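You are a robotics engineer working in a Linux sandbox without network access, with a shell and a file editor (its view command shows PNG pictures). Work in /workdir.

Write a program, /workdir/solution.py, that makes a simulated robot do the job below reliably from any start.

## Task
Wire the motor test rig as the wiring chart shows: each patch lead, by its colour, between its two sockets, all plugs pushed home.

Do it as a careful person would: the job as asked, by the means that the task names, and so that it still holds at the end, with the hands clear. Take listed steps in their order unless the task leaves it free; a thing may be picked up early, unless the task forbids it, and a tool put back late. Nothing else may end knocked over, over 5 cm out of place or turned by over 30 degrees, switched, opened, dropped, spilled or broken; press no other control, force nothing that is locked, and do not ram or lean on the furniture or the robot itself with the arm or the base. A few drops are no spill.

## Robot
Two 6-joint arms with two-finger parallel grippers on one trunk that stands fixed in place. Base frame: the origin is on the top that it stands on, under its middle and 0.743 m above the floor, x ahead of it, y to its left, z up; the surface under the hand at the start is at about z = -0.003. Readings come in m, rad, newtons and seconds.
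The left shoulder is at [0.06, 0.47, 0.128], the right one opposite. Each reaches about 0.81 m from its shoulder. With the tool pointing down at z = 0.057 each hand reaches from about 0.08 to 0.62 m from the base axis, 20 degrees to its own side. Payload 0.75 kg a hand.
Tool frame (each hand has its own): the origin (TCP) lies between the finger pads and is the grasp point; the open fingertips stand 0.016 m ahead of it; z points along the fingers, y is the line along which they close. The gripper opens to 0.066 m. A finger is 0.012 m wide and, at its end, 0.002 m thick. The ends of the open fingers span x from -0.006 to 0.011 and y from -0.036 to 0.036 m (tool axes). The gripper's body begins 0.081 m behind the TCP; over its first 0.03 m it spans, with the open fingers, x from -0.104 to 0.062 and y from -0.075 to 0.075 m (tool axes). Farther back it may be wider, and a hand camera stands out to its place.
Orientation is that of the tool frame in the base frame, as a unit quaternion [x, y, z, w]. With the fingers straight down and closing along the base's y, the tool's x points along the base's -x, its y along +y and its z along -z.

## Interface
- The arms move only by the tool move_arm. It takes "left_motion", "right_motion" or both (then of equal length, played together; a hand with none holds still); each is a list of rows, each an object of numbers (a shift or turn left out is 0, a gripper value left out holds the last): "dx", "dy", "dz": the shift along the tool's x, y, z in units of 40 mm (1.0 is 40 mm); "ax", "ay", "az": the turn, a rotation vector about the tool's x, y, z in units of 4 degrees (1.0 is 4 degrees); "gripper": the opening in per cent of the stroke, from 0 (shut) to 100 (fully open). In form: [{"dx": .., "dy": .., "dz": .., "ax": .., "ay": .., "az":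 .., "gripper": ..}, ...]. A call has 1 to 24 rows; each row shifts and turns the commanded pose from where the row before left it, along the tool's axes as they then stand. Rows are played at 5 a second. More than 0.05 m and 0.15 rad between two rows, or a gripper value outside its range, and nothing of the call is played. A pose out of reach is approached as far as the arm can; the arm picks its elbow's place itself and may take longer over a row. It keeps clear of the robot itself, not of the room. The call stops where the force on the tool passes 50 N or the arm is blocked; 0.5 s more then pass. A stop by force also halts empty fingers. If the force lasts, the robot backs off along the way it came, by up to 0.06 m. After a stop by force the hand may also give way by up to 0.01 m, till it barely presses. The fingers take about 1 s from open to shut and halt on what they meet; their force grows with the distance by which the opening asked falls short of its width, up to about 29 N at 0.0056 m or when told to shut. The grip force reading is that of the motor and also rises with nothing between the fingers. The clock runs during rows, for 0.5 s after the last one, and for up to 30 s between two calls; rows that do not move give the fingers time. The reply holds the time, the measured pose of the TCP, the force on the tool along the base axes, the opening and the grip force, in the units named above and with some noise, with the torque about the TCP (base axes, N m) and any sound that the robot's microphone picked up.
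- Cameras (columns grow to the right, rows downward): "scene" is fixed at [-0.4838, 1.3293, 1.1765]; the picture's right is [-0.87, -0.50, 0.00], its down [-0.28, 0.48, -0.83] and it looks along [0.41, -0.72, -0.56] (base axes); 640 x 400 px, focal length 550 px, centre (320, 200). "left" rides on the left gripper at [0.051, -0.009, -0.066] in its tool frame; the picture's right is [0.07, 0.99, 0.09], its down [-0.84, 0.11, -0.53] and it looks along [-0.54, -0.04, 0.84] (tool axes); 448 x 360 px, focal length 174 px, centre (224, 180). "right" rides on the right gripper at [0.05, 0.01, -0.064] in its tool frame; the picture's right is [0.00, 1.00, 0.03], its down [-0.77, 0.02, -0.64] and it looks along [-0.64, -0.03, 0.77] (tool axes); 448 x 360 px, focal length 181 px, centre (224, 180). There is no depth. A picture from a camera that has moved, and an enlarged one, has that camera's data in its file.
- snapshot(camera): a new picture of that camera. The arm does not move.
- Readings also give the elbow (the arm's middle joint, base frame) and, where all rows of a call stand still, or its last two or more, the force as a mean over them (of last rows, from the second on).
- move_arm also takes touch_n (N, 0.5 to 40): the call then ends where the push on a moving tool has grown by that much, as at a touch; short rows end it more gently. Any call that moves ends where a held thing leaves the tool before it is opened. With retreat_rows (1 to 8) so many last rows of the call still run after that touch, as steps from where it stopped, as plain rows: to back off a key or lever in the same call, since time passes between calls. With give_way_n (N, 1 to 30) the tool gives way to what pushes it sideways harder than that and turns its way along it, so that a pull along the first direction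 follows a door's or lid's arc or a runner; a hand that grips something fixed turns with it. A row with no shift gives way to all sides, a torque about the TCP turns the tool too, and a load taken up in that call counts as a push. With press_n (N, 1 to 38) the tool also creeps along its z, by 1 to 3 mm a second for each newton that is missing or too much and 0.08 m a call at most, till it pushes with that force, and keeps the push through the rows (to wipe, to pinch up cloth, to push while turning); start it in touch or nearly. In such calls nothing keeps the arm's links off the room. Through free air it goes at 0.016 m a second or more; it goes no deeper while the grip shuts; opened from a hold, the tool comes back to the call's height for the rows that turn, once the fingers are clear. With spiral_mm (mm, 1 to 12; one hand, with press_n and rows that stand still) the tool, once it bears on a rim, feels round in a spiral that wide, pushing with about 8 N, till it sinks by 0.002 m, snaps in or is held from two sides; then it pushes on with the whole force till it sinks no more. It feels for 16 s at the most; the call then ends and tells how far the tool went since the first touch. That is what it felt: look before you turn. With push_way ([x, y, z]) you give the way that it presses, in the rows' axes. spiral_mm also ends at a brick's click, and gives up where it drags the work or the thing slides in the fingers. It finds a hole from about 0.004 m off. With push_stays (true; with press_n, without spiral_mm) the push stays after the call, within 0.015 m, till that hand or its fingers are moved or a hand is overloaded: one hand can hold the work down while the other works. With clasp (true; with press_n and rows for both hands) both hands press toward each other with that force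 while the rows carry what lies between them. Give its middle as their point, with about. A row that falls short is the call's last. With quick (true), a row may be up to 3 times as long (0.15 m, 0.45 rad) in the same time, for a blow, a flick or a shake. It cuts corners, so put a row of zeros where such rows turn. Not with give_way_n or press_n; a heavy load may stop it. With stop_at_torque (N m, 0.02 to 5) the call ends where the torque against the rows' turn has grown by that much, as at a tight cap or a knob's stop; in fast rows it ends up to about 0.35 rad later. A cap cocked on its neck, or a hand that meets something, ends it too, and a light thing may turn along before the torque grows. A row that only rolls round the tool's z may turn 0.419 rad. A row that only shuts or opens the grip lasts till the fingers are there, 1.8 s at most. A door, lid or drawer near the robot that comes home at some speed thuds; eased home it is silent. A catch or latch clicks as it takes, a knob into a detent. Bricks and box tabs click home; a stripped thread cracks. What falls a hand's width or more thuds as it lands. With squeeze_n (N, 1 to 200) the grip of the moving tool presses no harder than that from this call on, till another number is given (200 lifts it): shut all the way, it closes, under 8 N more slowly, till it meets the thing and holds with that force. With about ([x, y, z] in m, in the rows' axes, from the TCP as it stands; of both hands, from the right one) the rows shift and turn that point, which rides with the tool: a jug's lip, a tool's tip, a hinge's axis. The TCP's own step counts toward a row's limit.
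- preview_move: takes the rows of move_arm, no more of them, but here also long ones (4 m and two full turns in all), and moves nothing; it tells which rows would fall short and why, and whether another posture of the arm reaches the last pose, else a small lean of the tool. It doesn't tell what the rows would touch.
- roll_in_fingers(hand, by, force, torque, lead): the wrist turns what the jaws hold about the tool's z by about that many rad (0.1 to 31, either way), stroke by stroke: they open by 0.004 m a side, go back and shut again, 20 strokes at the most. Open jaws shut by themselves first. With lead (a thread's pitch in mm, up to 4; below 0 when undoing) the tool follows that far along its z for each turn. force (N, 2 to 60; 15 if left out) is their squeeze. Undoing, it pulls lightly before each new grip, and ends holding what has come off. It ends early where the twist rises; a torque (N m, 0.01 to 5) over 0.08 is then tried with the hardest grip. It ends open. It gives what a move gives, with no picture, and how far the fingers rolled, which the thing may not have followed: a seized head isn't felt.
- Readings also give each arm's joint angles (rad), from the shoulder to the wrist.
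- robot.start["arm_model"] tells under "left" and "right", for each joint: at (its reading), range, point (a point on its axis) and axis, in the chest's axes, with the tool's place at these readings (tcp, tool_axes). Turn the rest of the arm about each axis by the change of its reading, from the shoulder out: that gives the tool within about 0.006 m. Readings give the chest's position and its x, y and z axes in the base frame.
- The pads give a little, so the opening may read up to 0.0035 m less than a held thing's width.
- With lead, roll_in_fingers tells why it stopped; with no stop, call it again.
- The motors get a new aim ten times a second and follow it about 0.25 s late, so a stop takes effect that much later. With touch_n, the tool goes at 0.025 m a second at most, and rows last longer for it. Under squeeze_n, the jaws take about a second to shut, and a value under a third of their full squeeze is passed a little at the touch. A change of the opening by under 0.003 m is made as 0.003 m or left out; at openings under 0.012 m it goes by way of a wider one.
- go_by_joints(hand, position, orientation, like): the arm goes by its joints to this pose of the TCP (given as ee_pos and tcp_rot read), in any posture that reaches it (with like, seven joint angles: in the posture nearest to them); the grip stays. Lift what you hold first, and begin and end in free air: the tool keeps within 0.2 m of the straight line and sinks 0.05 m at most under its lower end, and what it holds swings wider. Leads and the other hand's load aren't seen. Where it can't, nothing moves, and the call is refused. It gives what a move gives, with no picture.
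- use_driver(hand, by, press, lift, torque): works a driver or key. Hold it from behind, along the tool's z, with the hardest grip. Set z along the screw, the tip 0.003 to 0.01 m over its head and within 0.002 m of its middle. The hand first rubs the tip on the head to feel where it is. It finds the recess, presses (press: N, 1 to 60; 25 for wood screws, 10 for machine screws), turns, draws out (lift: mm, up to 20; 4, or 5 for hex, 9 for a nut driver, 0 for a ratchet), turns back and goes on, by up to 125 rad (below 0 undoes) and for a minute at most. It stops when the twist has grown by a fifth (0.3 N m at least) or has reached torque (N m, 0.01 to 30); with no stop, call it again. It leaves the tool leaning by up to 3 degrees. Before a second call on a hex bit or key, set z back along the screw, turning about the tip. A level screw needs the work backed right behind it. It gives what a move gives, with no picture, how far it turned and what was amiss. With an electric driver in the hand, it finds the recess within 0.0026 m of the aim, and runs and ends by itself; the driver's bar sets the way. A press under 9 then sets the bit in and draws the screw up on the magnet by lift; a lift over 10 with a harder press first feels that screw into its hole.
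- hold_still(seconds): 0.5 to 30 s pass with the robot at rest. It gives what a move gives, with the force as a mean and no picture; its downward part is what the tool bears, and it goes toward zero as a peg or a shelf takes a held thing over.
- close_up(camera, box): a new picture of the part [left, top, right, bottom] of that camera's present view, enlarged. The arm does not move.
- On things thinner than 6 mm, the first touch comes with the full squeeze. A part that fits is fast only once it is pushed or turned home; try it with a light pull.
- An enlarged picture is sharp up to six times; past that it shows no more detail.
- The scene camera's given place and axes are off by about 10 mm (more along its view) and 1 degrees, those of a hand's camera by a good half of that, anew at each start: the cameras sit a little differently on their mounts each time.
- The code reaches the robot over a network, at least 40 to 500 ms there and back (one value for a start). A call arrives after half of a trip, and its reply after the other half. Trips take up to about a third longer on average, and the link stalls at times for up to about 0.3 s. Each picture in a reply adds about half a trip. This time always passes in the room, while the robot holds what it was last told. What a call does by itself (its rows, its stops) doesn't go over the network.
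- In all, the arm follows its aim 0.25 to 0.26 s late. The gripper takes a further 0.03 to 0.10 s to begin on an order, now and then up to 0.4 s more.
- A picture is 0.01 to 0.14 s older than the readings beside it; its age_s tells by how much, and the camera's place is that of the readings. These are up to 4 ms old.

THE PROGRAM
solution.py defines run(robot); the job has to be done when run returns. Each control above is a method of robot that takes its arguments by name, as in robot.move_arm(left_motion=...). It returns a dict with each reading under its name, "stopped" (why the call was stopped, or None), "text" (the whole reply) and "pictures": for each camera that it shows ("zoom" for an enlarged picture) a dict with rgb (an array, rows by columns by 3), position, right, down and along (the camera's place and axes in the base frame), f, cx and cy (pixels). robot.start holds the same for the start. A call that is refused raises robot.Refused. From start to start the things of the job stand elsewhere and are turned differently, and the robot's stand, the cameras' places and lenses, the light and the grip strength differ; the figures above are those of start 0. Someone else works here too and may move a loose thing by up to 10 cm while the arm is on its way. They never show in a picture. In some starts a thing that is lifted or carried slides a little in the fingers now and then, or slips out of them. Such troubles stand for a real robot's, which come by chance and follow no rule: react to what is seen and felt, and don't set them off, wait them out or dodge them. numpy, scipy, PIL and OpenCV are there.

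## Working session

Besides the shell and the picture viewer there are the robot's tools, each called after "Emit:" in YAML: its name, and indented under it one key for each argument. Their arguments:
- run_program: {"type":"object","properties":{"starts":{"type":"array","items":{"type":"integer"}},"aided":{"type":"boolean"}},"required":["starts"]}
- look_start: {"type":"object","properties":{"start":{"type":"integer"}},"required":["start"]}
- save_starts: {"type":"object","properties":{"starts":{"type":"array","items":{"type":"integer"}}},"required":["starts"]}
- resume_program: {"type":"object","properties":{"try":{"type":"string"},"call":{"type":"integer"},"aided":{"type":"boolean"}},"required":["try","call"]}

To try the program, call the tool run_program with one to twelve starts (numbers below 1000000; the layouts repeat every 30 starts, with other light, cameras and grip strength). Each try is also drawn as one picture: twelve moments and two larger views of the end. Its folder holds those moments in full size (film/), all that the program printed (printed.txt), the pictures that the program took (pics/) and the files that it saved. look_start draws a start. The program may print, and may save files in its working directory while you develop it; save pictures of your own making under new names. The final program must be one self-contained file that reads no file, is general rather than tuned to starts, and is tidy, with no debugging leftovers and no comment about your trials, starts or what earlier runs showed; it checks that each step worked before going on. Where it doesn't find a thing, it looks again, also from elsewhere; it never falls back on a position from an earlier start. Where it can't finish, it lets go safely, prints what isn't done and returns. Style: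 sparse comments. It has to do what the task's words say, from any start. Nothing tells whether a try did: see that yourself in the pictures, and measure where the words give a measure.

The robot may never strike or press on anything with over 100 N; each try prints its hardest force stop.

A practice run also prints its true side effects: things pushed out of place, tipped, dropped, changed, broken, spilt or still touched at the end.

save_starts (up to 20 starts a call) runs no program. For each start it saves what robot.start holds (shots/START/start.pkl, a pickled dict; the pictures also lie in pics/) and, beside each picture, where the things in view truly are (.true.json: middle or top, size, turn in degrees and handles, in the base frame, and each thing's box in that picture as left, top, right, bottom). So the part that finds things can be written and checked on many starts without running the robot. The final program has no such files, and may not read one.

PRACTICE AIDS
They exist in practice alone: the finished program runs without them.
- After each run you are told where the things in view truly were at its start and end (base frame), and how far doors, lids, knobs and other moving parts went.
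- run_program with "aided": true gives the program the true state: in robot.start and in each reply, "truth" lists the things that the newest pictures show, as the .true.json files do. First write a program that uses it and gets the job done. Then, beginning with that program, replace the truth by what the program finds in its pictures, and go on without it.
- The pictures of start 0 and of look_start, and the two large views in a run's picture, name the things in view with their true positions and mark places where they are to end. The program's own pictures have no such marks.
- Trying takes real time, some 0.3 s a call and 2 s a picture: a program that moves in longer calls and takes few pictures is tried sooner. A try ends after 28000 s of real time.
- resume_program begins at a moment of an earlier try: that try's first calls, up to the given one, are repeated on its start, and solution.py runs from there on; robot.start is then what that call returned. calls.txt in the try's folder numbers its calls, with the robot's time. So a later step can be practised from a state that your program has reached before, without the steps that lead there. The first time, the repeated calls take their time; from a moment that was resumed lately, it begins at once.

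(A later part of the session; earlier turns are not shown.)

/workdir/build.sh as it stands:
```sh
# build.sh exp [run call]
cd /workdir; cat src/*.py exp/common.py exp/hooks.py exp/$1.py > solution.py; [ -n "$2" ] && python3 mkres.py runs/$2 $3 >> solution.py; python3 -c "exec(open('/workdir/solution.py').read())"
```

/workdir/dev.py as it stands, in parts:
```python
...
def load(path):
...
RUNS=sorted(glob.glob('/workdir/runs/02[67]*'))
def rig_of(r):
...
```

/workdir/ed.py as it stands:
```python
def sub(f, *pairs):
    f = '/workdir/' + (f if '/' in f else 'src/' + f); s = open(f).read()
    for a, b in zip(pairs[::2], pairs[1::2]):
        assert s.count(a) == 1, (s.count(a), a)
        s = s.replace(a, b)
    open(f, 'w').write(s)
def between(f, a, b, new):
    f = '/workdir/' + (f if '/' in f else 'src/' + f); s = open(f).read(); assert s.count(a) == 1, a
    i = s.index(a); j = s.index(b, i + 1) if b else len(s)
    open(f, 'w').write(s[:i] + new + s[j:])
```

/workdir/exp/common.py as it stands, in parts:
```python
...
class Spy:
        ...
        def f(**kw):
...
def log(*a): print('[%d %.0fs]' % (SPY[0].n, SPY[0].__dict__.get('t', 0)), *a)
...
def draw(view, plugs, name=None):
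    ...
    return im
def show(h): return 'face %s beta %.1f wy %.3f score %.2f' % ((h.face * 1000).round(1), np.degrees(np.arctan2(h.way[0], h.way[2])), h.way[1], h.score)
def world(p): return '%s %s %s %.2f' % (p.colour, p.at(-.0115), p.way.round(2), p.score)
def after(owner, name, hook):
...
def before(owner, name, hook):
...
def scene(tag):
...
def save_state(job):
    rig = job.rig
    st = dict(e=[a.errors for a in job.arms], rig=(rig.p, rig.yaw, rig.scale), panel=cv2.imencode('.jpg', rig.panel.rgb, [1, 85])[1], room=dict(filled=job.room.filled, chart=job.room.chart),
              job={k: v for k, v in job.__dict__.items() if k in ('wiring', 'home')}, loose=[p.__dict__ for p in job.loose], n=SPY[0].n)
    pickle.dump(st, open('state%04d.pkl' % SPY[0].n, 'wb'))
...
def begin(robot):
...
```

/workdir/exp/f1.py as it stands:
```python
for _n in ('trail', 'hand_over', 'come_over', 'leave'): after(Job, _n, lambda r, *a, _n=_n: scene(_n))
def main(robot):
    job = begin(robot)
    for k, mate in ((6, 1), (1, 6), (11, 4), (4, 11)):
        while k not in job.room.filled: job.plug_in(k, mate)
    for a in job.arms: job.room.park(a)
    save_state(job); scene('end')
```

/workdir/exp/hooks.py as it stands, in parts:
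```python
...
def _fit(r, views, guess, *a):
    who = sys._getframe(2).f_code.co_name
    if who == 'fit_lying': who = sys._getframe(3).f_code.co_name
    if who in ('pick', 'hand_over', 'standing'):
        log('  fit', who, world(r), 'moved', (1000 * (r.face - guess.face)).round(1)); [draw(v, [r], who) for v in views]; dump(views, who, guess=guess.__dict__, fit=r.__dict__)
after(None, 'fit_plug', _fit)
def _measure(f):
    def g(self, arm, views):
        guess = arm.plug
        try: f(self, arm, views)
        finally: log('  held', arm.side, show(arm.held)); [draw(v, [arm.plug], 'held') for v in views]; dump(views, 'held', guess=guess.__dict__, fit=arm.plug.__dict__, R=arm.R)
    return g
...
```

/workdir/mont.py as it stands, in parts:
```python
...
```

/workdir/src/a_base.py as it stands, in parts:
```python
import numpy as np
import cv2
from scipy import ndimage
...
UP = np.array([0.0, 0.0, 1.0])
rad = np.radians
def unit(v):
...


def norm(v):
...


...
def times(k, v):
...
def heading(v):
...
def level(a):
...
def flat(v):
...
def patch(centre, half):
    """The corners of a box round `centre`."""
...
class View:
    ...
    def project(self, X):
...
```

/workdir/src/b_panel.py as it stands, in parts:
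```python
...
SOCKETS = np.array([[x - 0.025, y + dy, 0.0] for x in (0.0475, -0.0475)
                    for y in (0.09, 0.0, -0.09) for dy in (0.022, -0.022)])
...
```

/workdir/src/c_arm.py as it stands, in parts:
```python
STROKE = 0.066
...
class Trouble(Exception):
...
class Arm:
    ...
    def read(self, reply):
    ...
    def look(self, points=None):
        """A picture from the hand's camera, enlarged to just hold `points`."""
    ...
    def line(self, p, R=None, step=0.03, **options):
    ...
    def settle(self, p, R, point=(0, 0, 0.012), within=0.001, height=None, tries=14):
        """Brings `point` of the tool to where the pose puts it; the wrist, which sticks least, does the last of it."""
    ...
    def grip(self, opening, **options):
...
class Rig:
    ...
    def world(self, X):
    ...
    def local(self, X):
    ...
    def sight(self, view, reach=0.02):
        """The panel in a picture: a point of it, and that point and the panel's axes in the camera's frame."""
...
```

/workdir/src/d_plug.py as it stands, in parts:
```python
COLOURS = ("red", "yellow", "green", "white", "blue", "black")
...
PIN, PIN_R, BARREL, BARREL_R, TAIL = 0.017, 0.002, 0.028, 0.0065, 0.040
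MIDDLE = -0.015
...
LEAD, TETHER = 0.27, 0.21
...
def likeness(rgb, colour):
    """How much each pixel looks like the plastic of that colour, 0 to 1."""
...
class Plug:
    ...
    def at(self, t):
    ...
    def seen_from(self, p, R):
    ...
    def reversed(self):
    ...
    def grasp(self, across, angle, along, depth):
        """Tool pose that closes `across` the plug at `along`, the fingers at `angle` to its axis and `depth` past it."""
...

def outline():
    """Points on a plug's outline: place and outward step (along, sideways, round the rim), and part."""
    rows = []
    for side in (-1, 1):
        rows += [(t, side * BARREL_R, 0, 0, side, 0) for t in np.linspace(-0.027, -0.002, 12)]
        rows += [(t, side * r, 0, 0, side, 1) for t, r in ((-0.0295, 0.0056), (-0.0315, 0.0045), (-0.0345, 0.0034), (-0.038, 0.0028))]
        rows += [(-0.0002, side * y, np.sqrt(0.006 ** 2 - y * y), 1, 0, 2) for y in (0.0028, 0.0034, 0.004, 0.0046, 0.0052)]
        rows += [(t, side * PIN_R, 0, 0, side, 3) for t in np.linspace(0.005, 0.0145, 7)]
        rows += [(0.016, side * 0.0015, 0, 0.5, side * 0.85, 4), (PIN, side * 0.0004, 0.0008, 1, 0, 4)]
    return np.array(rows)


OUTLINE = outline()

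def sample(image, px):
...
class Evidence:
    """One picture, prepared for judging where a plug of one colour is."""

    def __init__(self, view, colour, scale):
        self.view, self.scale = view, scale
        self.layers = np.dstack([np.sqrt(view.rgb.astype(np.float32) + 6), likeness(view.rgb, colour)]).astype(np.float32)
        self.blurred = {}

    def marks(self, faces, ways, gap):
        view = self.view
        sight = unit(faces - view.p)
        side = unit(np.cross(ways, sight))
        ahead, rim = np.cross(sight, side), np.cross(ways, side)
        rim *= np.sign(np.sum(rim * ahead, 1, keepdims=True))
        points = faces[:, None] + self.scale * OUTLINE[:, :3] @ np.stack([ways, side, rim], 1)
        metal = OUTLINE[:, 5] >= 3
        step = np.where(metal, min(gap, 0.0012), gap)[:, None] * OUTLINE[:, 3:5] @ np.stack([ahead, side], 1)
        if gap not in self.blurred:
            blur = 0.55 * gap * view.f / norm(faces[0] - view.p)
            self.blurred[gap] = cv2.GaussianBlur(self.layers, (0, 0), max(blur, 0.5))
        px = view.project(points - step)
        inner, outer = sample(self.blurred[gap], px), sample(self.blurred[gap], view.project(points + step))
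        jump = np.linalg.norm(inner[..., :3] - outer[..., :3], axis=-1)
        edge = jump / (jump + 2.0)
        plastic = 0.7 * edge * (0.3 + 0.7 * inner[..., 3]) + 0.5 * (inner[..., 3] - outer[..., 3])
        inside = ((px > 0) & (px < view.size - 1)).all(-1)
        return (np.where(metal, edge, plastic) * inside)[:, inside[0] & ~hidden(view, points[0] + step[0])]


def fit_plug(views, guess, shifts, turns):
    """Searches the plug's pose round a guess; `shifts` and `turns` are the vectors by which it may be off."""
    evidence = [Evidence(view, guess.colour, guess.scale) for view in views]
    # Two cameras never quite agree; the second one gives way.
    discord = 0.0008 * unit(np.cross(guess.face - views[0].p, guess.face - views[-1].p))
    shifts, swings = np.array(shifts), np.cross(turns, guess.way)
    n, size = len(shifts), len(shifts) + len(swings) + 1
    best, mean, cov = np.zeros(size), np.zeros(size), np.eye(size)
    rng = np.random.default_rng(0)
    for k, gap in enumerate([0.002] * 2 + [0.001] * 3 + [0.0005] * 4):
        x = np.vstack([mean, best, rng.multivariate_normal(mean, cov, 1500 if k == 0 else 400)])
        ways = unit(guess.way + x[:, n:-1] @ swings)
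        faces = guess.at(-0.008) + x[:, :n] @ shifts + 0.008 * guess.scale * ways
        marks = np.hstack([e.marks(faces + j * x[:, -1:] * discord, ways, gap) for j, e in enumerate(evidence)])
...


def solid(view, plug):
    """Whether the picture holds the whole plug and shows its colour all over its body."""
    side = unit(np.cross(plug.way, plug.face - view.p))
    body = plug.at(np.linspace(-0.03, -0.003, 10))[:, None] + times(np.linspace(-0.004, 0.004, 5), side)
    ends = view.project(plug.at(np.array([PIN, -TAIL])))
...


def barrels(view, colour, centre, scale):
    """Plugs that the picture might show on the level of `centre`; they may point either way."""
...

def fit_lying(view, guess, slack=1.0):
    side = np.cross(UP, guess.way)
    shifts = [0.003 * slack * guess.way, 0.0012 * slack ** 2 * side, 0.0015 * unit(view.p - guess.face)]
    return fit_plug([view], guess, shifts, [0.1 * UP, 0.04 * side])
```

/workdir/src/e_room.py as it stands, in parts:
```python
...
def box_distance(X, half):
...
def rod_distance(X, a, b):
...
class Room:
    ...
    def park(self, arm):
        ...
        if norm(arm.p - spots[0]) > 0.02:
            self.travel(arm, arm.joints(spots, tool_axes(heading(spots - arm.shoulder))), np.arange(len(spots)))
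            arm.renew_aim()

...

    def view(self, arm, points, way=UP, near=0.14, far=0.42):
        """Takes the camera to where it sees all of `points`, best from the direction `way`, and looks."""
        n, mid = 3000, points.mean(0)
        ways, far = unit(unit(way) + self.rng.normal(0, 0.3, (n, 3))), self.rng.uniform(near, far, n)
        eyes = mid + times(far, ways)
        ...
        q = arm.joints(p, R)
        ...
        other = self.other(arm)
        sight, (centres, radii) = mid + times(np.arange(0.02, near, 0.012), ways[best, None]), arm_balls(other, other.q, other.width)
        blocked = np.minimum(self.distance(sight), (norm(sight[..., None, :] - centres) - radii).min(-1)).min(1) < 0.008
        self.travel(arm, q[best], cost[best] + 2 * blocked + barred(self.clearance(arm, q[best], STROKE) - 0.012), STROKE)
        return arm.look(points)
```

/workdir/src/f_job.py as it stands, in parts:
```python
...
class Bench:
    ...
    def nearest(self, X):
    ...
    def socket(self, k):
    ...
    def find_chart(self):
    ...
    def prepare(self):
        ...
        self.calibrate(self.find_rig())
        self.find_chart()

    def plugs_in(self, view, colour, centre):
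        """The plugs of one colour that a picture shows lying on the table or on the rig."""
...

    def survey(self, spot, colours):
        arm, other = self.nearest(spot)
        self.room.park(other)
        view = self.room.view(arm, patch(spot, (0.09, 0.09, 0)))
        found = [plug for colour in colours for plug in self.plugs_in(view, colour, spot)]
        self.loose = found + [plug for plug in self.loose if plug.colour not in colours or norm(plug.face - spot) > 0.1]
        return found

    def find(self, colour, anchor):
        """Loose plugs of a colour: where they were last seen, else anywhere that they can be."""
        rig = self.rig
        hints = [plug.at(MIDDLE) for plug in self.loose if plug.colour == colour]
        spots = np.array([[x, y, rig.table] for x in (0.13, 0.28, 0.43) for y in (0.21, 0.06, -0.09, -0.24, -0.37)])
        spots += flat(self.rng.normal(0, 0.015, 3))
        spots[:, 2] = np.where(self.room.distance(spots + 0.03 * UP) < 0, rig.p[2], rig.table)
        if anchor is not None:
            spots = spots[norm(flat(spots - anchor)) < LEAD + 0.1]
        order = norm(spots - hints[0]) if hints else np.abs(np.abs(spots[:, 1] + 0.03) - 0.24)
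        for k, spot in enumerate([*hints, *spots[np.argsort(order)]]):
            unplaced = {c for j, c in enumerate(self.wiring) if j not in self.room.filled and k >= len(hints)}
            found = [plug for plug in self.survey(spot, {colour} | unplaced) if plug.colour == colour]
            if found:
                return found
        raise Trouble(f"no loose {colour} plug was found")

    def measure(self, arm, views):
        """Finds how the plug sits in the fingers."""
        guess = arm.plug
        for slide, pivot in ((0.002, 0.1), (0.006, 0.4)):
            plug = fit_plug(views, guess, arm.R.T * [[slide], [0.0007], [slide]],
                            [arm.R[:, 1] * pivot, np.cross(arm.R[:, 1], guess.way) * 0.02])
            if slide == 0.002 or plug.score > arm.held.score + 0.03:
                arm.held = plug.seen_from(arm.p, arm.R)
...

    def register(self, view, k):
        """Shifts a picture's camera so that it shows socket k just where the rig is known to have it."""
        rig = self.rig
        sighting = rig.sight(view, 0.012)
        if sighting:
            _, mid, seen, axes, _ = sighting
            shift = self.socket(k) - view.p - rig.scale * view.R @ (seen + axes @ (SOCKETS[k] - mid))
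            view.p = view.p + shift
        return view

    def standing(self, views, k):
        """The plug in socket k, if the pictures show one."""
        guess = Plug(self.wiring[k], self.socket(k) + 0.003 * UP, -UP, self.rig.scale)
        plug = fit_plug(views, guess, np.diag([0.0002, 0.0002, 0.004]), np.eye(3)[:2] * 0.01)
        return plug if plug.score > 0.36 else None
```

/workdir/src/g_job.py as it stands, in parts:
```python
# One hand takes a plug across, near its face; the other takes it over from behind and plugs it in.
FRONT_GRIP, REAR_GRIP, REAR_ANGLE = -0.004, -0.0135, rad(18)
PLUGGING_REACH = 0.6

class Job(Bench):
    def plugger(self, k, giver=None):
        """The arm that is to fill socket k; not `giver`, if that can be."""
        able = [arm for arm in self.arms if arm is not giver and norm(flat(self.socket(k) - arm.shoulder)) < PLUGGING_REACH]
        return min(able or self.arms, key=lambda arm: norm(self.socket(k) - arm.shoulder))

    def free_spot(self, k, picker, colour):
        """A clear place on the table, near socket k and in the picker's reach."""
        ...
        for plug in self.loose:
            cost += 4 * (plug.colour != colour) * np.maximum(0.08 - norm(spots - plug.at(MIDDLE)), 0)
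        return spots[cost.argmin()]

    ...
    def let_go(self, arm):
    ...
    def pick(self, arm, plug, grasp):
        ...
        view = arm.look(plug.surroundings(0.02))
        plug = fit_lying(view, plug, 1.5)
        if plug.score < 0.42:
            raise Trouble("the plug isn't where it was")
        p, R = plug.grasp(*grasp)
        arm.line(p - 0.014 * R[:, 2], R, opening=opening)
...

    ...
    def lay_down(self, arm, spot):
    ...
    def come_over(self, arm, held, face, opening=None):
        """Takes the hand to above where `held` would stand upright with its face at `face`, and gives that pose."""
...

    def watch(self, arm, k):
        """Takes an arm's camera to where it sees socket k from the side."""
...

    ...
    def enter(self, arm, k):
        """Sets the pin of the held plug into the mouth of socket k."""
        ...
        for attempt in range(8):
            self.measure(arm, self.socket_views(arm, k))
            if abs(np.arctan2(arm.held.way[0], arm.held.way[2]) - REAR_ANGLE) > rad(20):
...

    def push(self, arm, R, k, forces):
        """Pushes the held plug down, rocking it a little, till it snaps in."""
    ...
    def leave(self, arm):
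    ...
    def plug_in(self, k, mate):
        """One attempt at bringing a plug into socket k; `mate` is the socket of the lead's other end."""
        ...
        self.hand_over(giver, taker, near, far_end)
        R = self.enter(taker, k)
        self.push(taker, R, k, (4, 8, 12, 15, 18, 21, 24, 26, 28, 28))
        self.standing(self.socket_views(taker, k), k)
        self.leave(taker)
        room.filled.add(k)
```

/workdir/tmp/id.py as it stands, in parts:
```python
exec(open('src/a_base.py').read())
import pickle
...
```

View /workdir/tmp/a.png

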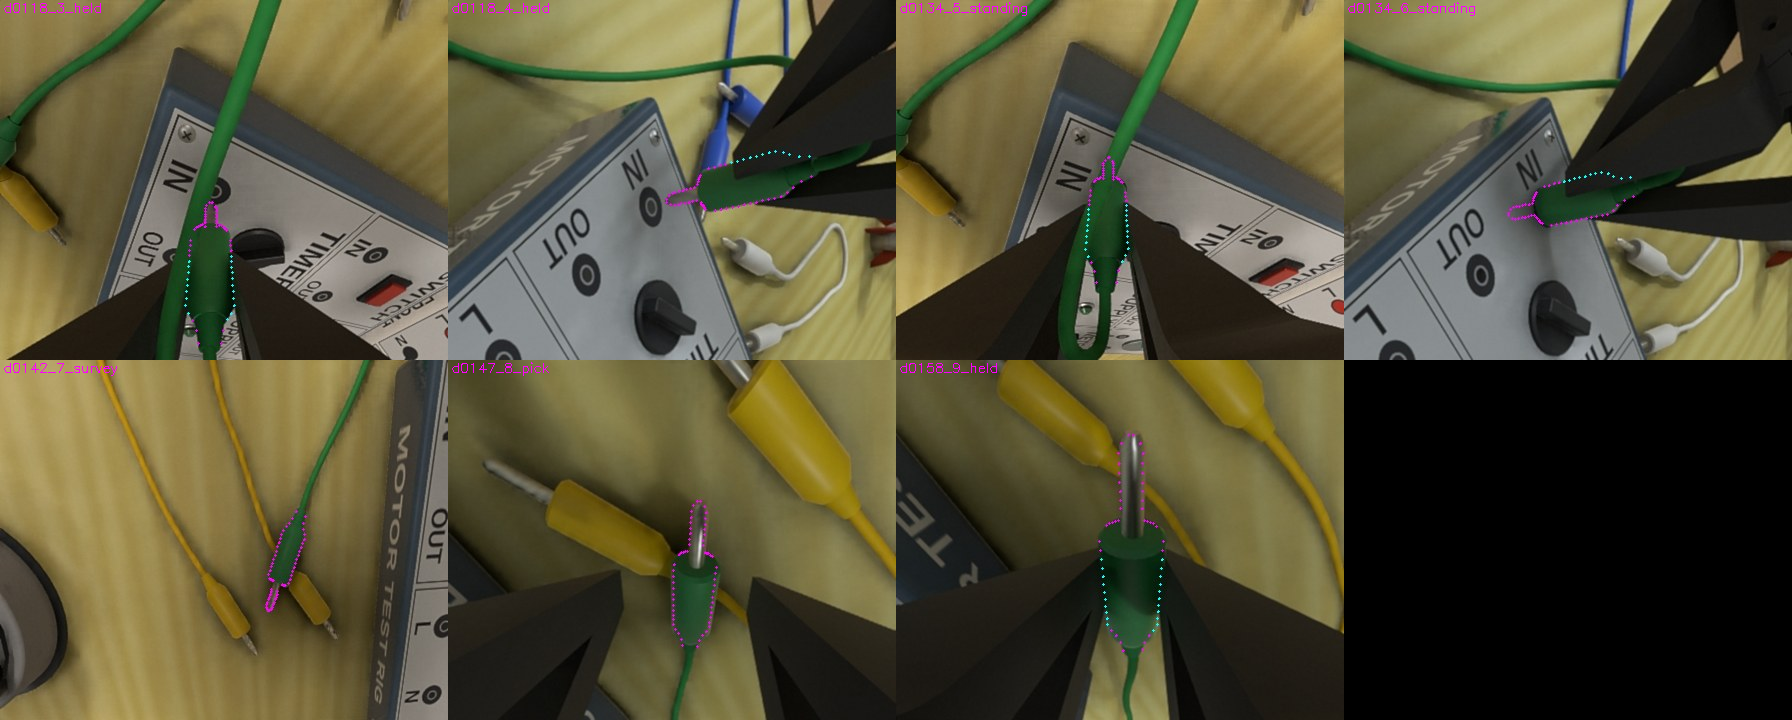

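```bash
cd /workdir && ./py - <<'E'
from ed import *
sub('d_plug.py','''    def __init__(self, view, colour, scale):
        self.view, self.scale = view, scale
''','''    def __init__(self, view, colour, scale, outline):
        self.view, self.scale, self.outline = view, scale, outline
''',"        view = self.view\n","        view, outline = self.view, self.outline\n",
"self.scale * OUTLINE[:, :3]","self.scale * outline[:, :3]","metal = OUTLINE[:, 5]","metal = outline[:, 5]","* OUTLINE[:, 3:5] @","* outline[:, 3:5] @",
"def fit_plug(views, guess, shifts, turns):","def fit_plug(views, guess, shifts, turns, outline=OUTLINE):",
"Evidence(view, guess.colour, guess.scale)","Evidence(view, guess.colour, guess.scale, outline)",
"def outline():","def plug_outline():","OUTLINE = outline()","OUTLINE = plug_outline()",
'''def solid(view, plug):
    """Whether the picture holds the whole plug and shows its colour all over its body."""
    side = unit(np.cross(plug.way, plug.face - view.p))
    body = plug.at(np.linspace(-0.03, -0.003, 10))[:, None]''','''def solid(view, plug, part=(-0.03, -0.003)):
    """Whether the picture holds the whole plug and shows its colour all over that part of it."""
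    side = unit(np.cross(plug.way, plug.face - view.p))
    body = plug.at(np.linspace(*part, 10))[:, None]''',
'''def fit_lying(view, guess, slack=1.0):
    side = np.cross(UP, guess.way)
    shifts = [0.003 * slack * guess.way, 0.0012 * slack ** 2 * side, 0.0015 * unit(view.p - guess.face)]
    return fit_plug([view], guess, shifts, [0.1 * UP, 0.04 * side])
''','''def fit_lying(view, guess):
    side = np.cross(UP, guess.way)
    plug = fit_plug([view], guess, [0.003 * guess.way, 0.0012 * side, 0.0005 * unit(view.p - guess.face)], [0.1 * UP, 0.04 * side])
    plug.view = view
    return plug
''')
between('f_job.py','    def survey','    def measure','''    def survey(self, spot, colours):
        arm, other = self.nearest(spot)
        self.room.park(other)
        view = self.room.view(arm, patch(spot, (0.09, 0.09, 0)))
        found = [plug for colour in colours for plug in self.plugs_in(view, colour, spot)]
        self.loose = found + [plug for plug in self.loose if plug.colour not in colours or (
            norm(plug.at(MIDDLE) - spot) > 0.07 and all(norm(plug.face - new.face) > 0.01 for new in found))]
        return found

    def search_spots(self):
        spots = np.array([[x, y, self.rig.table] for y in (-0.24, 0.19, 0.05, -0.1, -0.37, 0.3) for x in (0.44, 0.29, 0.14)])
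        spots += flat(self.rng.normal(0, 0.012, 3))
        on_rig = box_distance(self.rig.local(spots), (0.09, 0.13, 1)) < 0
        return np.vstack([spots[~on_rig], flat(spots[on_rig]) + UP * self.rig.p])

    def take_stock(self):
        for spot in self.search_spots():
            if any(sum(plug.colour == colour for plug in self.loose) < 2 for colour in COLOURS):
                self.survey(spot, COLOURS)

    def find(self, colour, anchor):
        """Loose plugs of a colour: where they were last seen, else anywhere that they can be."""
        hints, spots = [plug.at(MIDDLE) for plug in self.loose if plug.colour == colour], self.search_spots()
        if anchor is not None:
            spots = spots[norm(flat(spots - anchor)) < LEAD + 0.1]
        for spot in hints[:2] + sorted(spots, key=lambda spot: norm(spot - hints[0]) if hints else 0):
            found = self.survey(spot, [colour])
            if found:
                return found
        raise Trouble(f"no loose {colour} plug was found")

''')
between('f_job.py','    def register',None,'''    def register(self, view, k):
        """Shifts a picture's camera so that it shows socket k just where the rig is known to have it."""
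        sighting = self.rig.sight(view, 0.012) or self.rig.sight(view.arm.look(), 0.012)
        if not sighting:
            return False
        _, mid, seen, axes, _ = sighting
        shift = self.socket(k) - view.p - self.rig.scale * view.R @ (seen + axes @ (SOCKETS[k] - mid))
        if norm(shift) < 0.004:
            view.p = view.p + shift
        return norm(shift) < 0.004

    def watch(self, arm, k, turn=0.0):
        """Takes an arm's camera to where it sees socket k from the side."""
        X = self.socket(k)
        self.room.face(arm, patch(X + 0.02 * UP, 0.04), level(heading(arm.shoulder - X) + turn) + 0.7 * UP, 0.25)

    def socket_views(self, arms, k):
        views = [arm.look(patch(self.socket(k) + 0.02 * UP, (0.04, 0.04, 0.03))) for arm in arms]
        if not any([self.register(view, k) for view in views]):
            raise Trouble("the rig isn't seen where it was")
        return views

    def follow_rig(self):
        rig, arm = self.rig, self.nearest(self.rig.p)[0]
        sighting = rig.sight(self.room.view(arm, patch(rig.p, (0.12, 0.2, 0))), 0.11)
        if sighting:
            view, mid, seen, axes, _ = sighting
            place, yaw = view.p + rig.scale * view.R @ seen, heading((view.R @ axes)[:, 0])
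            if norm(flat(place - rig.world(mid))) > 0.002 or abs(yaw - rig.yaw) > 0.015:
                rig.yaw = yaw
                rig.p = rig.p + flat(place - rig.world(mid))

    def standing(self, k):
        """The plug in socket k, or None if it isn't seen from any side."""
        guess = Plug(self.wiring[k], self.socket(k) + 0.002 * UP, -UP, self.rig.scale)
        arm, other = self.nearest(guess.face)
        self.room.park(other)
        for turn in (0.5, 0, 1.0):
            self.watch(arm, k, turn * arm.out)
            views = self.socket_views([arm], k)
            plug = fit_plug(views, guess, np.diag([0.0002, 0.0002, 0.003]), np.eye(3)[:2] * 0.01, OUTLINE[OUTLINE[:, 0] < 0])
            if plug.score > 0.36 and solid(views[0], plug) and solid(views[0], plug, (-0.004, 0)):
                return plug
        return None
''')
sub('f_job.py',"        self.find_chart()\n","        self.find_chart()\n        self.take_stock()\n")
sub('e_room.py','''    def view(self, arm, points, way=UP, near=0.14, far=0.42):
        """Takes the camera to where it sees all of `points`, best from the direction `way`, and looks."""''','''    def face(self, arm, points, way, near):
        """Takes the camera to where it sees all of `points`, best from the direction `way`."""''',
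"self.rng.uniform(near, far, n)","self.rng.uniform(near, 0.42, n)","np.arange(0.02, near, 0.012)","np.arange(0.03, near, 0.012)",
'''        return arm.look(points)
''','''
    def view(self, arm, points, way=UP):
        self.face(arm, points, way, 0.2)
        return arm.look(points)
''')
sub('g_job.py',"np.maximum(0.08 - norm(spots - plug.at(MIDDLE)), 0)","np.maximum(0.07 - rod_distance(spots, plug.at(PIN), plug.at(-0.08)), 0)",
'''        plug = fit_lying(view, plug, 1.5)
        if plug.score < 0.42:
            raise Trouble("the plug isn't where it was")
''','''        floor = plug.at(MIDDLE)[2] - 0.0005
        plug = fit_plug([view, plug.view], plug, np.diag([0.0015, 0.0015, 0.003]), [0.04 * UP, 0.1 * np.cross(UP, plug.way)])
        if plug.score < 0.42 or plug.at(MIDDLE)[2] < floor - 0.004 or not solid(view, plug):
            raise Trouble("the plug isn't where it was")
        plug.face += UP * max(floor - plug.at(MIDDLE)[2], 0)
''',
"self.measure(arm, self.socket_views(arm, k))","self.measure(arm, self.socket_views([arm, self.room.other(arm)], k))",
'''class Job(Bench):
''','''class Job(Bench):
    def __init__(self, robot):
        super().__init__(robot)
        self.home = set()

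''')
between('g_job.py','    def watch','    def dip','')
between('g_job.py','        R = self.enter(taker, k)',None,'''        R = self.enter(taker, k)
        room.filled.add(k)
        if anchor is not None:
            self.loose = [plug for plug in self.loose if plug.colour != colour]
        if self.push(taker, R, k, (5, 10, 14, 17, 20, 23, 26, 28, 28)):
            self.home.add(k)
        self.leave(taker)

    def inspect(self, k):
        plug = self.standing(k)
        self.home.discard(k)
        if plug is None:
            self.room.filled.discard(k)
        elif plug.face[2] < self.rig.p[2] + 0.001:
            self.home.add(k)
        return plug

    def reseat(self, k):
        """Takes a plug that stands proud by its neck, and pushes on its shoulder."""
        plug, arm = self.inspect(k), self.plugger(k)
        if plug is None or k in self.home:
            return
        plug = Plug(plug.colour, flat(self.socket(k)) + UP * plug.face, -UP, plug.scale)
        held = plug.seen_from(*plug.grasp((0, 1, 0), REAR_ANGLE, NECK_GRIP, 0))
        p, R = self.come_over(arm, held, plug.face, 0.024)
        arm.line(p + 0.003 * UP, R, step=0.01)
        arm.settle(p, R)
        arm.grip(0)
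        arm.held = held
        if self.push(arm, R, k, (10, 16, 22, 26, 30, 33, 36, 38, 38)):
            self.home.add(k)
        self.leave(arm)

    def put_away(self, arm, k, mate):
        if arm.held and arm.width < 0.0015:
            self.loose.insert(0, Plug(arm.held.colour, flat(arm.p) + UP * self.rig.table, -UP, self.rig.scale))
        elif arm.held and k not in self.room.filled:
            arm.line(arm.p + 0.03 * UP, step=0.01)
            return self.lay_down(arm, self.free_spot(mate if mate in self.room.filled else k, self.room.other(self.plugger(k)), arm.held.colour))
        if arm.width < 0.04:
            self.let_go(arm)

    def clear_hands(self, k=None, mate=None):
        for arm in sorted(self.arms, key=lambda arm: arm.held is not None):
            with suppress(Trouble):
                self.put_away(arm, k, mate)
            with suppress(Trouble):
                if arm.held:
                    self.let_go(arm)
                self.room.park(arm)

    def order(self):
        """Pairs of sockets; leads that pass over other sockets come last, and a socket near the front comes first."""
        leads = [[k for k in range(12) if self.wiring[k] == colour] for colour in COLOURS]
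        leads.sort(key=lambda lead: np.exp(-rod_distance(SOCKETS, *SOCKETS[lead]) / 0.015).sum())
        leads = [sorted(lead, key=lambda k: norm(self.socket(k))) for lead in leads]
        return [pair for a, b in leads for pair in ((a, b), (b, a))]

    def connect(self, k, mate):
        for _ in range(6):
            if k in self.home:
                return
            try:
                if k in self.room.filled:
                    self.reseat(k)
                else:
                    self.plug_in(k, mate)
            except Trouble as trouble:
                print(f"{self.wiring[k]} lead: {trouble}")
                self.clear_hands(k, mate)
                with suppress(Trouble):
                    self.follow_rig()

    def wire(self):
        for _ in range(3):
            for k, mate in self.order():
                self.connect(k, mate)
            self.clear_hands()
            for k in sorted(self.home, key=lambda k: SOCKETS[k, 1]):
                with suppress(Trouble):
                    self.inspect(k)
            if len(self.home) == len(SOCKETS):
                return
''')
sub('g_job.py',"FRONT_GRIP, REAR_GRIP, REAR_ANGLE = -0.004, -0.0135, rad(18)","FRONT_GRIP, REAR_GRIP, NECK_GRIP, REAR_ANGLE = -0.004, -0.0135, -0.035, rad(18)")
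sub('a_base.py',"import numpy as np\n","from contextlib import suppress\n\nimport numpy as np\n")
sub('e_room.py',"np.arange(len(spots)))","np.arange(len(spots)), STROKE)")
sub('exp/hooks.py',"who == 'fit_lying': who = sys._getframe(3).f_code.co_name","who == 'fit_lying': return")
open('exp/hooks.py','a').write('''before(Job, 'reseat', lambda self, k: (log('RESEAT', k), save_state(self)))
before(Job, 'clear_hands', lambda self, *a: a and (log('TROUBLE', [f.name for f in traceback.extract_tb(sys.exc_info()[2]) if f.name != 'g'][1:]), scene('trouble')))
after(Job, 'leave', lambda r, *a: scene('leave'))
''')
open('exp/f2.py','w').write('''def main(robot):
    job = begin(robot); log(job.order()); job.wire(); job.clear_hands(); log('HOME', len(job.home), job.home); save_state(job); scene('end')
    draw(job.room.view(job.right, patch(job.rig.p, (0.12, 0.17, 0))), [], 'final'); job.clear_hands()
''')
E
sh build.sh f2
```

```text
(no output)
```

Emit:
run_program:
  starts: [3,8,17]
  aided: true

```text
start 3: the program ran to its end; ended at 176 s after 70 calls; force stops 0; side effects: none; picture: runs/030_start3/film.png
truly, at the start (base frame, m): red patch lead middle [0.33, -0.356, 0.001]; red banana plug middle [0.311, -0.252, 0.005], turned 6.0 degrees; red banana plug middle [0.347, -0.267, 0.005], turned 11.0 degrees; yellow patch lead middle [0.134, 0.083, 0.001]; yellow banana plug middle [0.158, 0.0, 0.005], turned 42.0 degrees; yellow banana plug middle [0.209, 0.003, 0.005], turned 43.0 degrees; green patch lead middle [0.404, -0.348, 0.001]; green banana plug middle [0.369, -0.232, 0.005], turned 3.0 degrees; green banana plug middle [0.432, -0.292, 0.005], turned 40.0 degrees; white patch lead middle [0.408, 0.288, 0.001]; white banana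 plug middle [0.35, 0.208, 0.005], turned -44.0 degrees; white banana plug middle [0.397, 0.193, 0.005], turned -21.0 degrees; blue patch lead middle [0.255, 0.294, 0.001]; blue banana plug middle [0.298, 0.195, 0.005], turned 37.0 degrees; blue banana plug middle [0.283, 0.244, 0.006], turned -34.0 degrees; black patch lead middle [0.092, -0.222, 0.001]
truly, at the end (base frame, m): red patch lead middle [0.33, -0.356, 0.001]; red banana plug middle [0.311, -0.252, 0.005], turned 6.0 degrees; red banana plug middle [0.347, -0.267, 0.005], turned 11.0 degrees; yellow patch lead middle [0.134, 0.083, 0.001]; yellow banana plug middle [0.158, 0.0, 0.005], turned 42.0 degrees; yellow banana plug middle [0.209, 0.003, 0.005], turned 43.0 degrees; green patch lead middle [0.404, -0.348, 0.001]; green banana plug middle [0.369, -0.232, 0.005], turned 3.0 degrees; green banana plug middle [0.432, -0.292, 0.005], turned 40.0 degrees; white patch lead middle [0.408, 0.288, 0.001]; white banana plug middle [0.397, 0.193, 0.005], turned -21.0 degrees; blue patch lead middle [0.255, 0.294, 0.001]; blue banana plug middle [0.298, 0.195, 0.005], turned 37.0 degrees; blue banana plug middle [0.283, 0.244, 0.006], turned -34.0 degrees; black patch lead middle [0.092, -0.222, 0.001]; black banana plug middle [0.12, -0.127, 0.005], turned -29.0 degrees

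start 8: the program ran to its end; ended at 146 s after 68 calls; force stops 0; side effects: none; picture: runs/030_start8/film.png
truly, at the start (base frame, m): red patch lead middle [0.359, -0.414, 0.001]; red banana plug middle [0.327, -0.332, 0.004], turned -18.0 degrees; red banana plug middle [0.39, -0.309, 0.004], turned 0.0 degrees; yellow patch lead middle [0.344, 0.268, 0.0]; yellow banana plug middle [0.271, 0.202, 0.004], turned -36.0 degrees; yellow banana plug middle [0.305, 0.177, 0.004], turned -36.0 degrees; green patch lead middle [0.525, -0.317, 0.004]; green banana plug middle [0.464, -0.228, 0.004], turned 30.0 degrees; green banana plug middle [0.459, -0.293, 0.004], turned 87.0 degrees; white patch lead middle [0.456, 0.232, 0.0]; white banana plug middle [0.466, 0.113, 0.004], turned 7.0 degrees; white banana plug middle [0.485, 0.172, 0.004], turned 10.0 degrees; blue patch lead middle [0.409, 0.256, 0.002]; blue banana plug middle [0.394, 0.166, 0.004], turned 9.0 degrees; blue banana plug middle [0.415, 0.155, 0.004], turned -2.0 degrees; black patch lead middle [0.255, -0.383, 0.0]
truly, at the end (base frame, m): red patch lead middle [0.359, -0.414, 0.001]; red banana plug middle [0.327, -0.332, 0.004], turned -18.0 degrees; red banana plug middle [0.39, -0.309, 0.004], turned 0.0 degrees; yellow patch lead middle [0.344, 0.268, 0.0]; yellow banana plug middle [0.271, 0.202, 0.004], turned -36.0 degrees; yellow banana plug middle [0.305, 0.177, 0.004], turned -36.0 degrees; green patch lead middle [0.525, -0.317, 0.004]; green banana plug middle [0.464, -0.228, 0.004], turned 30.0 degrees; green banana plug middle [0.459, -0.293, 0.004], turned 87.0 degrees; white patch lead middle [0.456, 0.232, 0.0]; white banana plug middle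 [0.466, 0.113, 0.004], turned 7.0 degrees; white banana plug middle [0.485, 0.172, 0.004], turned 10.0 degrees; blue patch lead middle [0.409, 0.256, 0.002]; blue banana plug middle [0.394, 0.166, 0.004], turned 9.0 degrees; blue banana plug middle [0.415, 0.155, 0.004], turned -2.0 degrees; black patch lead middle [0.255, -0.383, 0.0]

start 17: the program ran to its end; ended at 293 s after 96 calls; force stops 0; side effects: none; picture: runs/030_start17/film.png
truly, at the start (base frame, m): red patch lead middle [0.317, -0.393, 0.001]; red banana plug middle [0.302, -0.31, 0.003], turned 13.0 degrees; red banana plug middle [0.34, -0.293, 0.003], turned -6.0 degrees; yellow patch lead middle [0.121, 0.204, 0.0]; yellow banana plug middle [0.143, 0.093, 0.003], turned 20.0 degrees; yellow banana plug middle [0.196, 0.149, 0.003], turned 26.0 degrees; green patch lead middle [0.328, -0.371, 0.005]; green banana plug middle [0.358, -0.264, 0.004], turned -7.0 degrees; green banana plug middle [0.43, -0.363, 0.003], turned -73.0 degrees; white patch lead middle [0.426, 0.262, 0.0]; white banana plug middle [0.406, 0.187, 0.003], turned 29.0 degrees; white banana plug middle [0.475, 0.154, 0.003], turned 15.0 degrees; blue patch lead middle [0.303, 0.236, 0.001]; blue banana plug middle [0.364, 0.177, 0.003], turned 50.0 degrees; blue banana plug middle [0.304, 0.132, 0.003], turned 13.0 degrees; black patch lead middle [0.26, -0.386, 0.001]
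truly, at the end (base frame, m): red patch lead middle [0.317, -0.393, 0.001]; red banana plug middle [0.302, -0.31, 0.003], turned 13.0 degrees; red banana plug middle [0.34, -0.293, 0.003], turned -6.0 degrees; yellow patch lead middle [0.121, 0.204, 0.0]; yellow banana plug middle [0.143, 0.093, 0.003], turned 20.0 degrees; yellow banana plug middle [0.196, 0.149, 0.003], turned 26.0 degrees; green patch lead middle [0.328, -0.371, 0.005]; green banana plug middle [0.358, -0.264, 0.004], turned -7.0 degrees; green banana plug middle [0.43, -0.363, 0.003], turned -73.0 degrees; white patch lead middle [0.426, 0.262, 0.0]; white banana plug middle [0.406, 0.187, 0.003], turned 29.0 degrees; white banana plug middle [0.475, 0.154, 0.003], turned 15.0 degrees; blue patch lead middle [0.303, 0.236, 0.001]; blue banana plug middle [0.364, 0.177, 0.003], turned 50.0 degrees; blue banana plug middle [0.304, 0.132, 0.003], turned 13.0 degrees; black patch lead middle [0.26, -0.386, 0.001]
```

```bash
cd /workdir; cat > sum.sh <<'E'
for d in /workdir/runs/$1*; do echo "== $d"; grep -E 'PLUG_IN|RESEAT|TROUBLE|lead:|HOME|Error|pushed False|prepared' $d/printed.txt | cut -c1-150 | awk '/PLUG_IN/{printf "%s:%s%s ", substr($1,2), $5, $4; next}{print}'; done
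E
sh sum.sh 030
```

```text
== /workdir/runs/030_start17
[96 292s] prepared [ 0.295 -0.091  0.043] 0.0014803638814828136 1.0187278094703953
96:green6     job = begin(robot); log(job.order()); job.wire(); job.clear_hands(); log('HOME', len(job.home), job.home); save_state(job); scene('end')
efore(Job,:k,self, _pickle.PicklingError: Can't pickle <class '<run_path>.View'>: import of module '<run_path>' failed
== /workdir/runs/030_start3
[70 176s] prepared [ 0.357 -0.018  0.045] 0.06335173311050679 1.0241780301364345
70:green6     job = begin(robot); log(job.order()); job.wire(); job.clear_hands(); log('HOME', len(job.home), job.home); save_state(job); scene('end')
efore(Job,:k,self, _pickle.PicklingError: Can't pickle <class '<run_path>.View'>: import of module '<run_path>' failed
== /workdir/runs/030_start8
[68 146s] prepared [ 0.325 -0.07   0.042] 0.001348454678188153 0.9918521223647571
68:green6     job = begin(robot); log(job.order()); job.wire(); job.clear_hands(); log('HOME', len(job.home), job.home); save_state(job); scene('end')
efore(Job,:k,self, _pickle.PicklingError: Can't pickle <class '<run_path>.View'>: import of module '<run_path>' failed
```

```bash
cd /workdir && grep survey runs/030_start17/printed.txt | sed -E "s/\[[-0-9. ]*\] ([0-9.]{4})'/\1/g" | cut -c1-250 | head -12; ./py - <<'E'
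from ed import *
s=open('exp/hooks.py').read().replace('guess.__dict__','D(guess)').replace('r.__dict__','D(r)').replace('arm.plug.__dict__','D(arm.plug)'); open('exp/hooks.py','w').write(s)
sub('exp/common.py','[p.__dict__ for p in job.loose]','[D(p) for p in job.loose]','def show(h)',"def D(p): return {k: v for k, v in p.__dict__.items() if k != 'view'}\ndef show(h)")
E
cat shots/3/pics/*scene.true.json | head -c 900; ls shots shots/3/pics
```

```text
[54 103s]  survey [ 0.446 -0.231 -0.003] ['green [ 0.355 -0.266  0.004] 0.69]
[56 116s]  survey [ 0.296 -0.231 -0.003] ['red [ 0.337 -0.294  0.004] 0.69, 'green [ 0.355 -0.266  0.004] 0.68, 'black [ 0.21  -0.301  0.004] 0.56]
[58 128s]  survey [ 0.146 -0.231 -0.003] ['black [ 0.25  -0.289  0.003] 0.54]
[62 143s]  survey [ 0.446  0.199 -0.003] ['white [0.402 0.185 0.004] 0.70, 'white [0.471 0.153 0.004] 0.66]
[64 155s]  survey [ 0.296  0.199 -0.003] ['yellow [0.192 0.148 0.004] 0.47, 'white [0.401 0.185 0.004] 0.65, 'blue [0.359 0.176 0.004] 0.66]
[66 164s]  survey [ 0.146  0.199 -0.003] []
[68 174s]  survey [ 0.446  0.059 -0.003] []
[70 184s]  survey [ 0.296  0.059 -0.003] []
[72 194s]  survey [ 0.146  0.059 -0.003] ['yellow [0.139 0.092 0.004] 0.48]
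[76 208s]  survey [ 0.446 -0.091 -0.003] []
[78 218s]  survey [ 0.146 -0.091 -0.003] []
[80 230s]  survey [ 0.446 -0.361 -0.003] ['green [ 0.427 -0.364  0.004] 0.60]
{"time_s": 0.0, "things": [{"name": "red patch lead", "centre": [0.33, -0.356, 0.001], "corners": [[0.308, -0.408, 0.0], [0.337, -0.41, 0.0], [0.353, -0.295, 0.005], [0.314, -0.28, 0.005]], "top_z": 0.005, "box": [473, 312, 510, 355]}, {"name": "red banana plug", "centre": [0.311, -0.252, 0.005], "size": [0.013, 0.013, 0.058], "yaw": 6.0, "tilt": 90, "foot_top_z": [-0.004, 0.013], "box": [445, 291, 474, 314]}, {"name": "red banana plug", "centre": [0.347, -0.267, 0.005], "size": [0.013, 0.013, 0.058], "yaw": 11.0, "tilt": 90, "foot_top_z": [-0.004, 0.013], "box": [465, 287, 494, 308]}, {"name": "yellow patch lead", "centre": [0.134, 0.083, 0.001], "corners": [[0.097, 0.127, 0.0], [0.139, 0.021, 0.005], [0.189, 0.023, 0.005], [0.131, 0.138, 0.0]], "top_z": 0.005, "box": [236, 212, 306, 248]}, {"name": "yellow banana plug", "centre": [0.158, 0.0, 0.005], "size": [0.013, 0.013, 0.058], "yawshots:
0
1
10
11
12
13
14
15
16
17
18
19
2
3
4
5
6
7
8
9

shots/3/pics:
000_left.json
000_left.png
000_left.true.json
000_right.json
000_right.png
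000_right.true.json
000_scene.json
000_scene.png
000_scene.true.json
```

```bash
cd /workdir && D=runs/030_start17; python3 mont.py 4 $D/d0056* $D/d0064* $D/d0070* $D/d0082*
```

```text
(no output)
```

View /workdir/tmp/a.png

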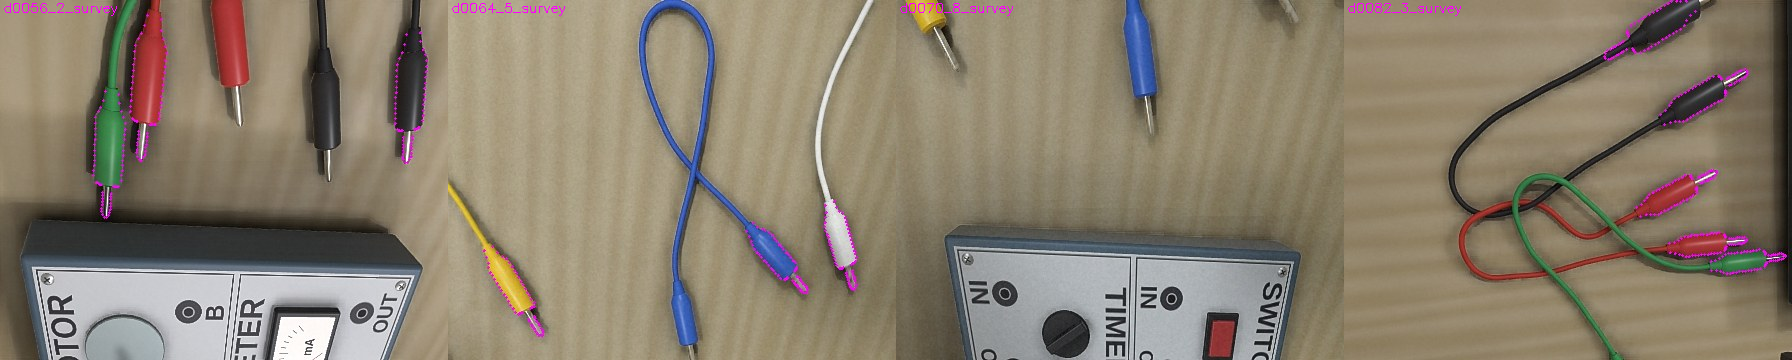

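```bash
cd /workdir && cat >> dev.py <<'E'
def undump(f):
    d = pickle.load(open(f, 'rb')); V = []
    for e in d['views']:
        v = View.__new__(View); v.__dict__.update(e); v.rgb = cv2.imdecode(e['jpg'], 1); V.append(v)
    for k in ('guess', 'fit'):
        if k in d: d[k] = Plug(**d[k])
    return V, d
exec(open('/workdir/exp/common.py').read())
E
cat > tmp/t.py <<'E'
from dev import *
def pct(view,plug):
    side = unit(np.cross(plug.way, plug.face - view.p))
    body = plug.at(np.linspace(-.03,-.003, 10))[:, None] + times(np.linspace(-0.004, 0.004, 5), side)
    px=sample(view.rgb, view.project(body)); return np.percentile(likeness(px,plug.colour),[28,50]).round(2), np.percentile(px.max(-1),[10,50,72,90]).astype(int)
V,d=undump('runs/030_start17/v0056_survey.pkl'); L=[(V[0],d['spot'],1.019)]
for r in RUNS:
    rig=rig_of(r); L+=[(v,v.X,rig.scale) for v in views(r) if v.tag=='survey' and abs(v.X[1]+.24)<.01 and v.X[0]<.3]
for v,X,s in L:
    for g in barrels(v,'black',X+UP*.0065,s)[:4]:
        p=max(fit_lying(v,g),fit_lying(v,g.reversed()),key=lambda f:f.score)
        if p.score>.45: print(world(p),*pct(v,p),np.median(v.rgb.max(-1)))
E
./py tmp/t.py
```

```text
black [ 0.251 -0.29   0.004] [-0.28  0.96 -0.02] 0.46 [0.86 0.98] [39 48 56 67] 141.0
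black [ 0.344 -0.321  0.004] [-0.35 -0.94  0.01] 0.45 [0.   0.13] [ 47  98 116 138] 141.0
black [ 0.156 -0.148  0.006] [ 0.5   0.86 -0.13] 0.59 [0.69 1.  ] [39 43 67 76] 189.0
black [ 0.221 -0.275  0.005] [-0.87  0.49 -0.04] 0.72 [0.87 0.99] [41 47 55 70] 163.0
black [ 0.221 -0.227  0.005] [-0.58  0.82  0.  ] 0.67 [0.87 0.98] [39 48 55 77] 163.0
black [ 0.22  -0.219  0.001] [-0.28  0.96  0.  ] 0.48 [0.78 0.82] [53 59 61 64] 255.0
black [ 0.309 -0.222  0.001] [ 0.15  0.99 -0.06] 0.48 [0.55 0.82] [ 54  58  76 103] 245.0
black [ 0.22  -0.219  0.001] [-0.32  0.95 -0.02] 0.53 [0.62 0.8 ] [53 60 71 92] 245.0
black [ 0.209 -0.3    0.003] [-0.29  0.96  0.05] 0.62 [1. 1.] [39 43 44 46] 202.0
black [ 0.241 -0.205  0.004] [-1.   -0.08 -0.01] 0.47 [0.03 0.96] [ 27  49 110 143] 202.0
black [ 0.25  -0.289  0.003] [-0.27  0.96  0.03] 0.65 [1. 1.] [35 39 41 43] 155.0
black [ 0.21  -0.3    0.003] [-0.28  0.96 -0.02] 0.63 [1. 1.] [34 38 41 44] 155.0
black [ 0.196 -0.25  -0.002] [-0.44  0.9   0.02] 0.56 [0.92 0.97] [45 49 52 56] 190.0
black [ 0.249 -0.185 -0.002] [ 0.26  0.96 -0.04] 0.57 [0.83 0.98] [44 48 58 76] 190.0
black [ 0.196 -0.25  -0.002] [-0.43  0.9  -0.02] 0.56 [0.98 1.  ] [37 45 48 54] 167.0
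black [ 0.222 -0.291  0.004] [-0.09  1.   -0.01] 0.63 [0.98 1.  ] [43 47 48 55] 178.0
black [ 0.271 -0.169  0.004] [-0.99 -0.09  0.06] 0.47 [0. 0.] [ 58 145 161 178] 178.0
black [ 0.264 -0.287  0.004] [-0.09  1.   -0.01] 0.57 [0.95 1.  ] [43 46 50 54] 164.0
black [ 0.222 -0.291  0.004] [-0.1   0.99 -0.04] 0.54 [0.96 1.  ] [38 47 49 56] 164.0
black [ 0.081 -0.135  0.006] [-0.35  0.93 -0.03] 0.60 [0.71 0.92] [46 52 65 85] 174.0
black [ 0.024 -0.198  0.006] [-0.51  0.86 -0.03] 0.57 [0.82 0.89] [44 54 59 77] 174.0
```

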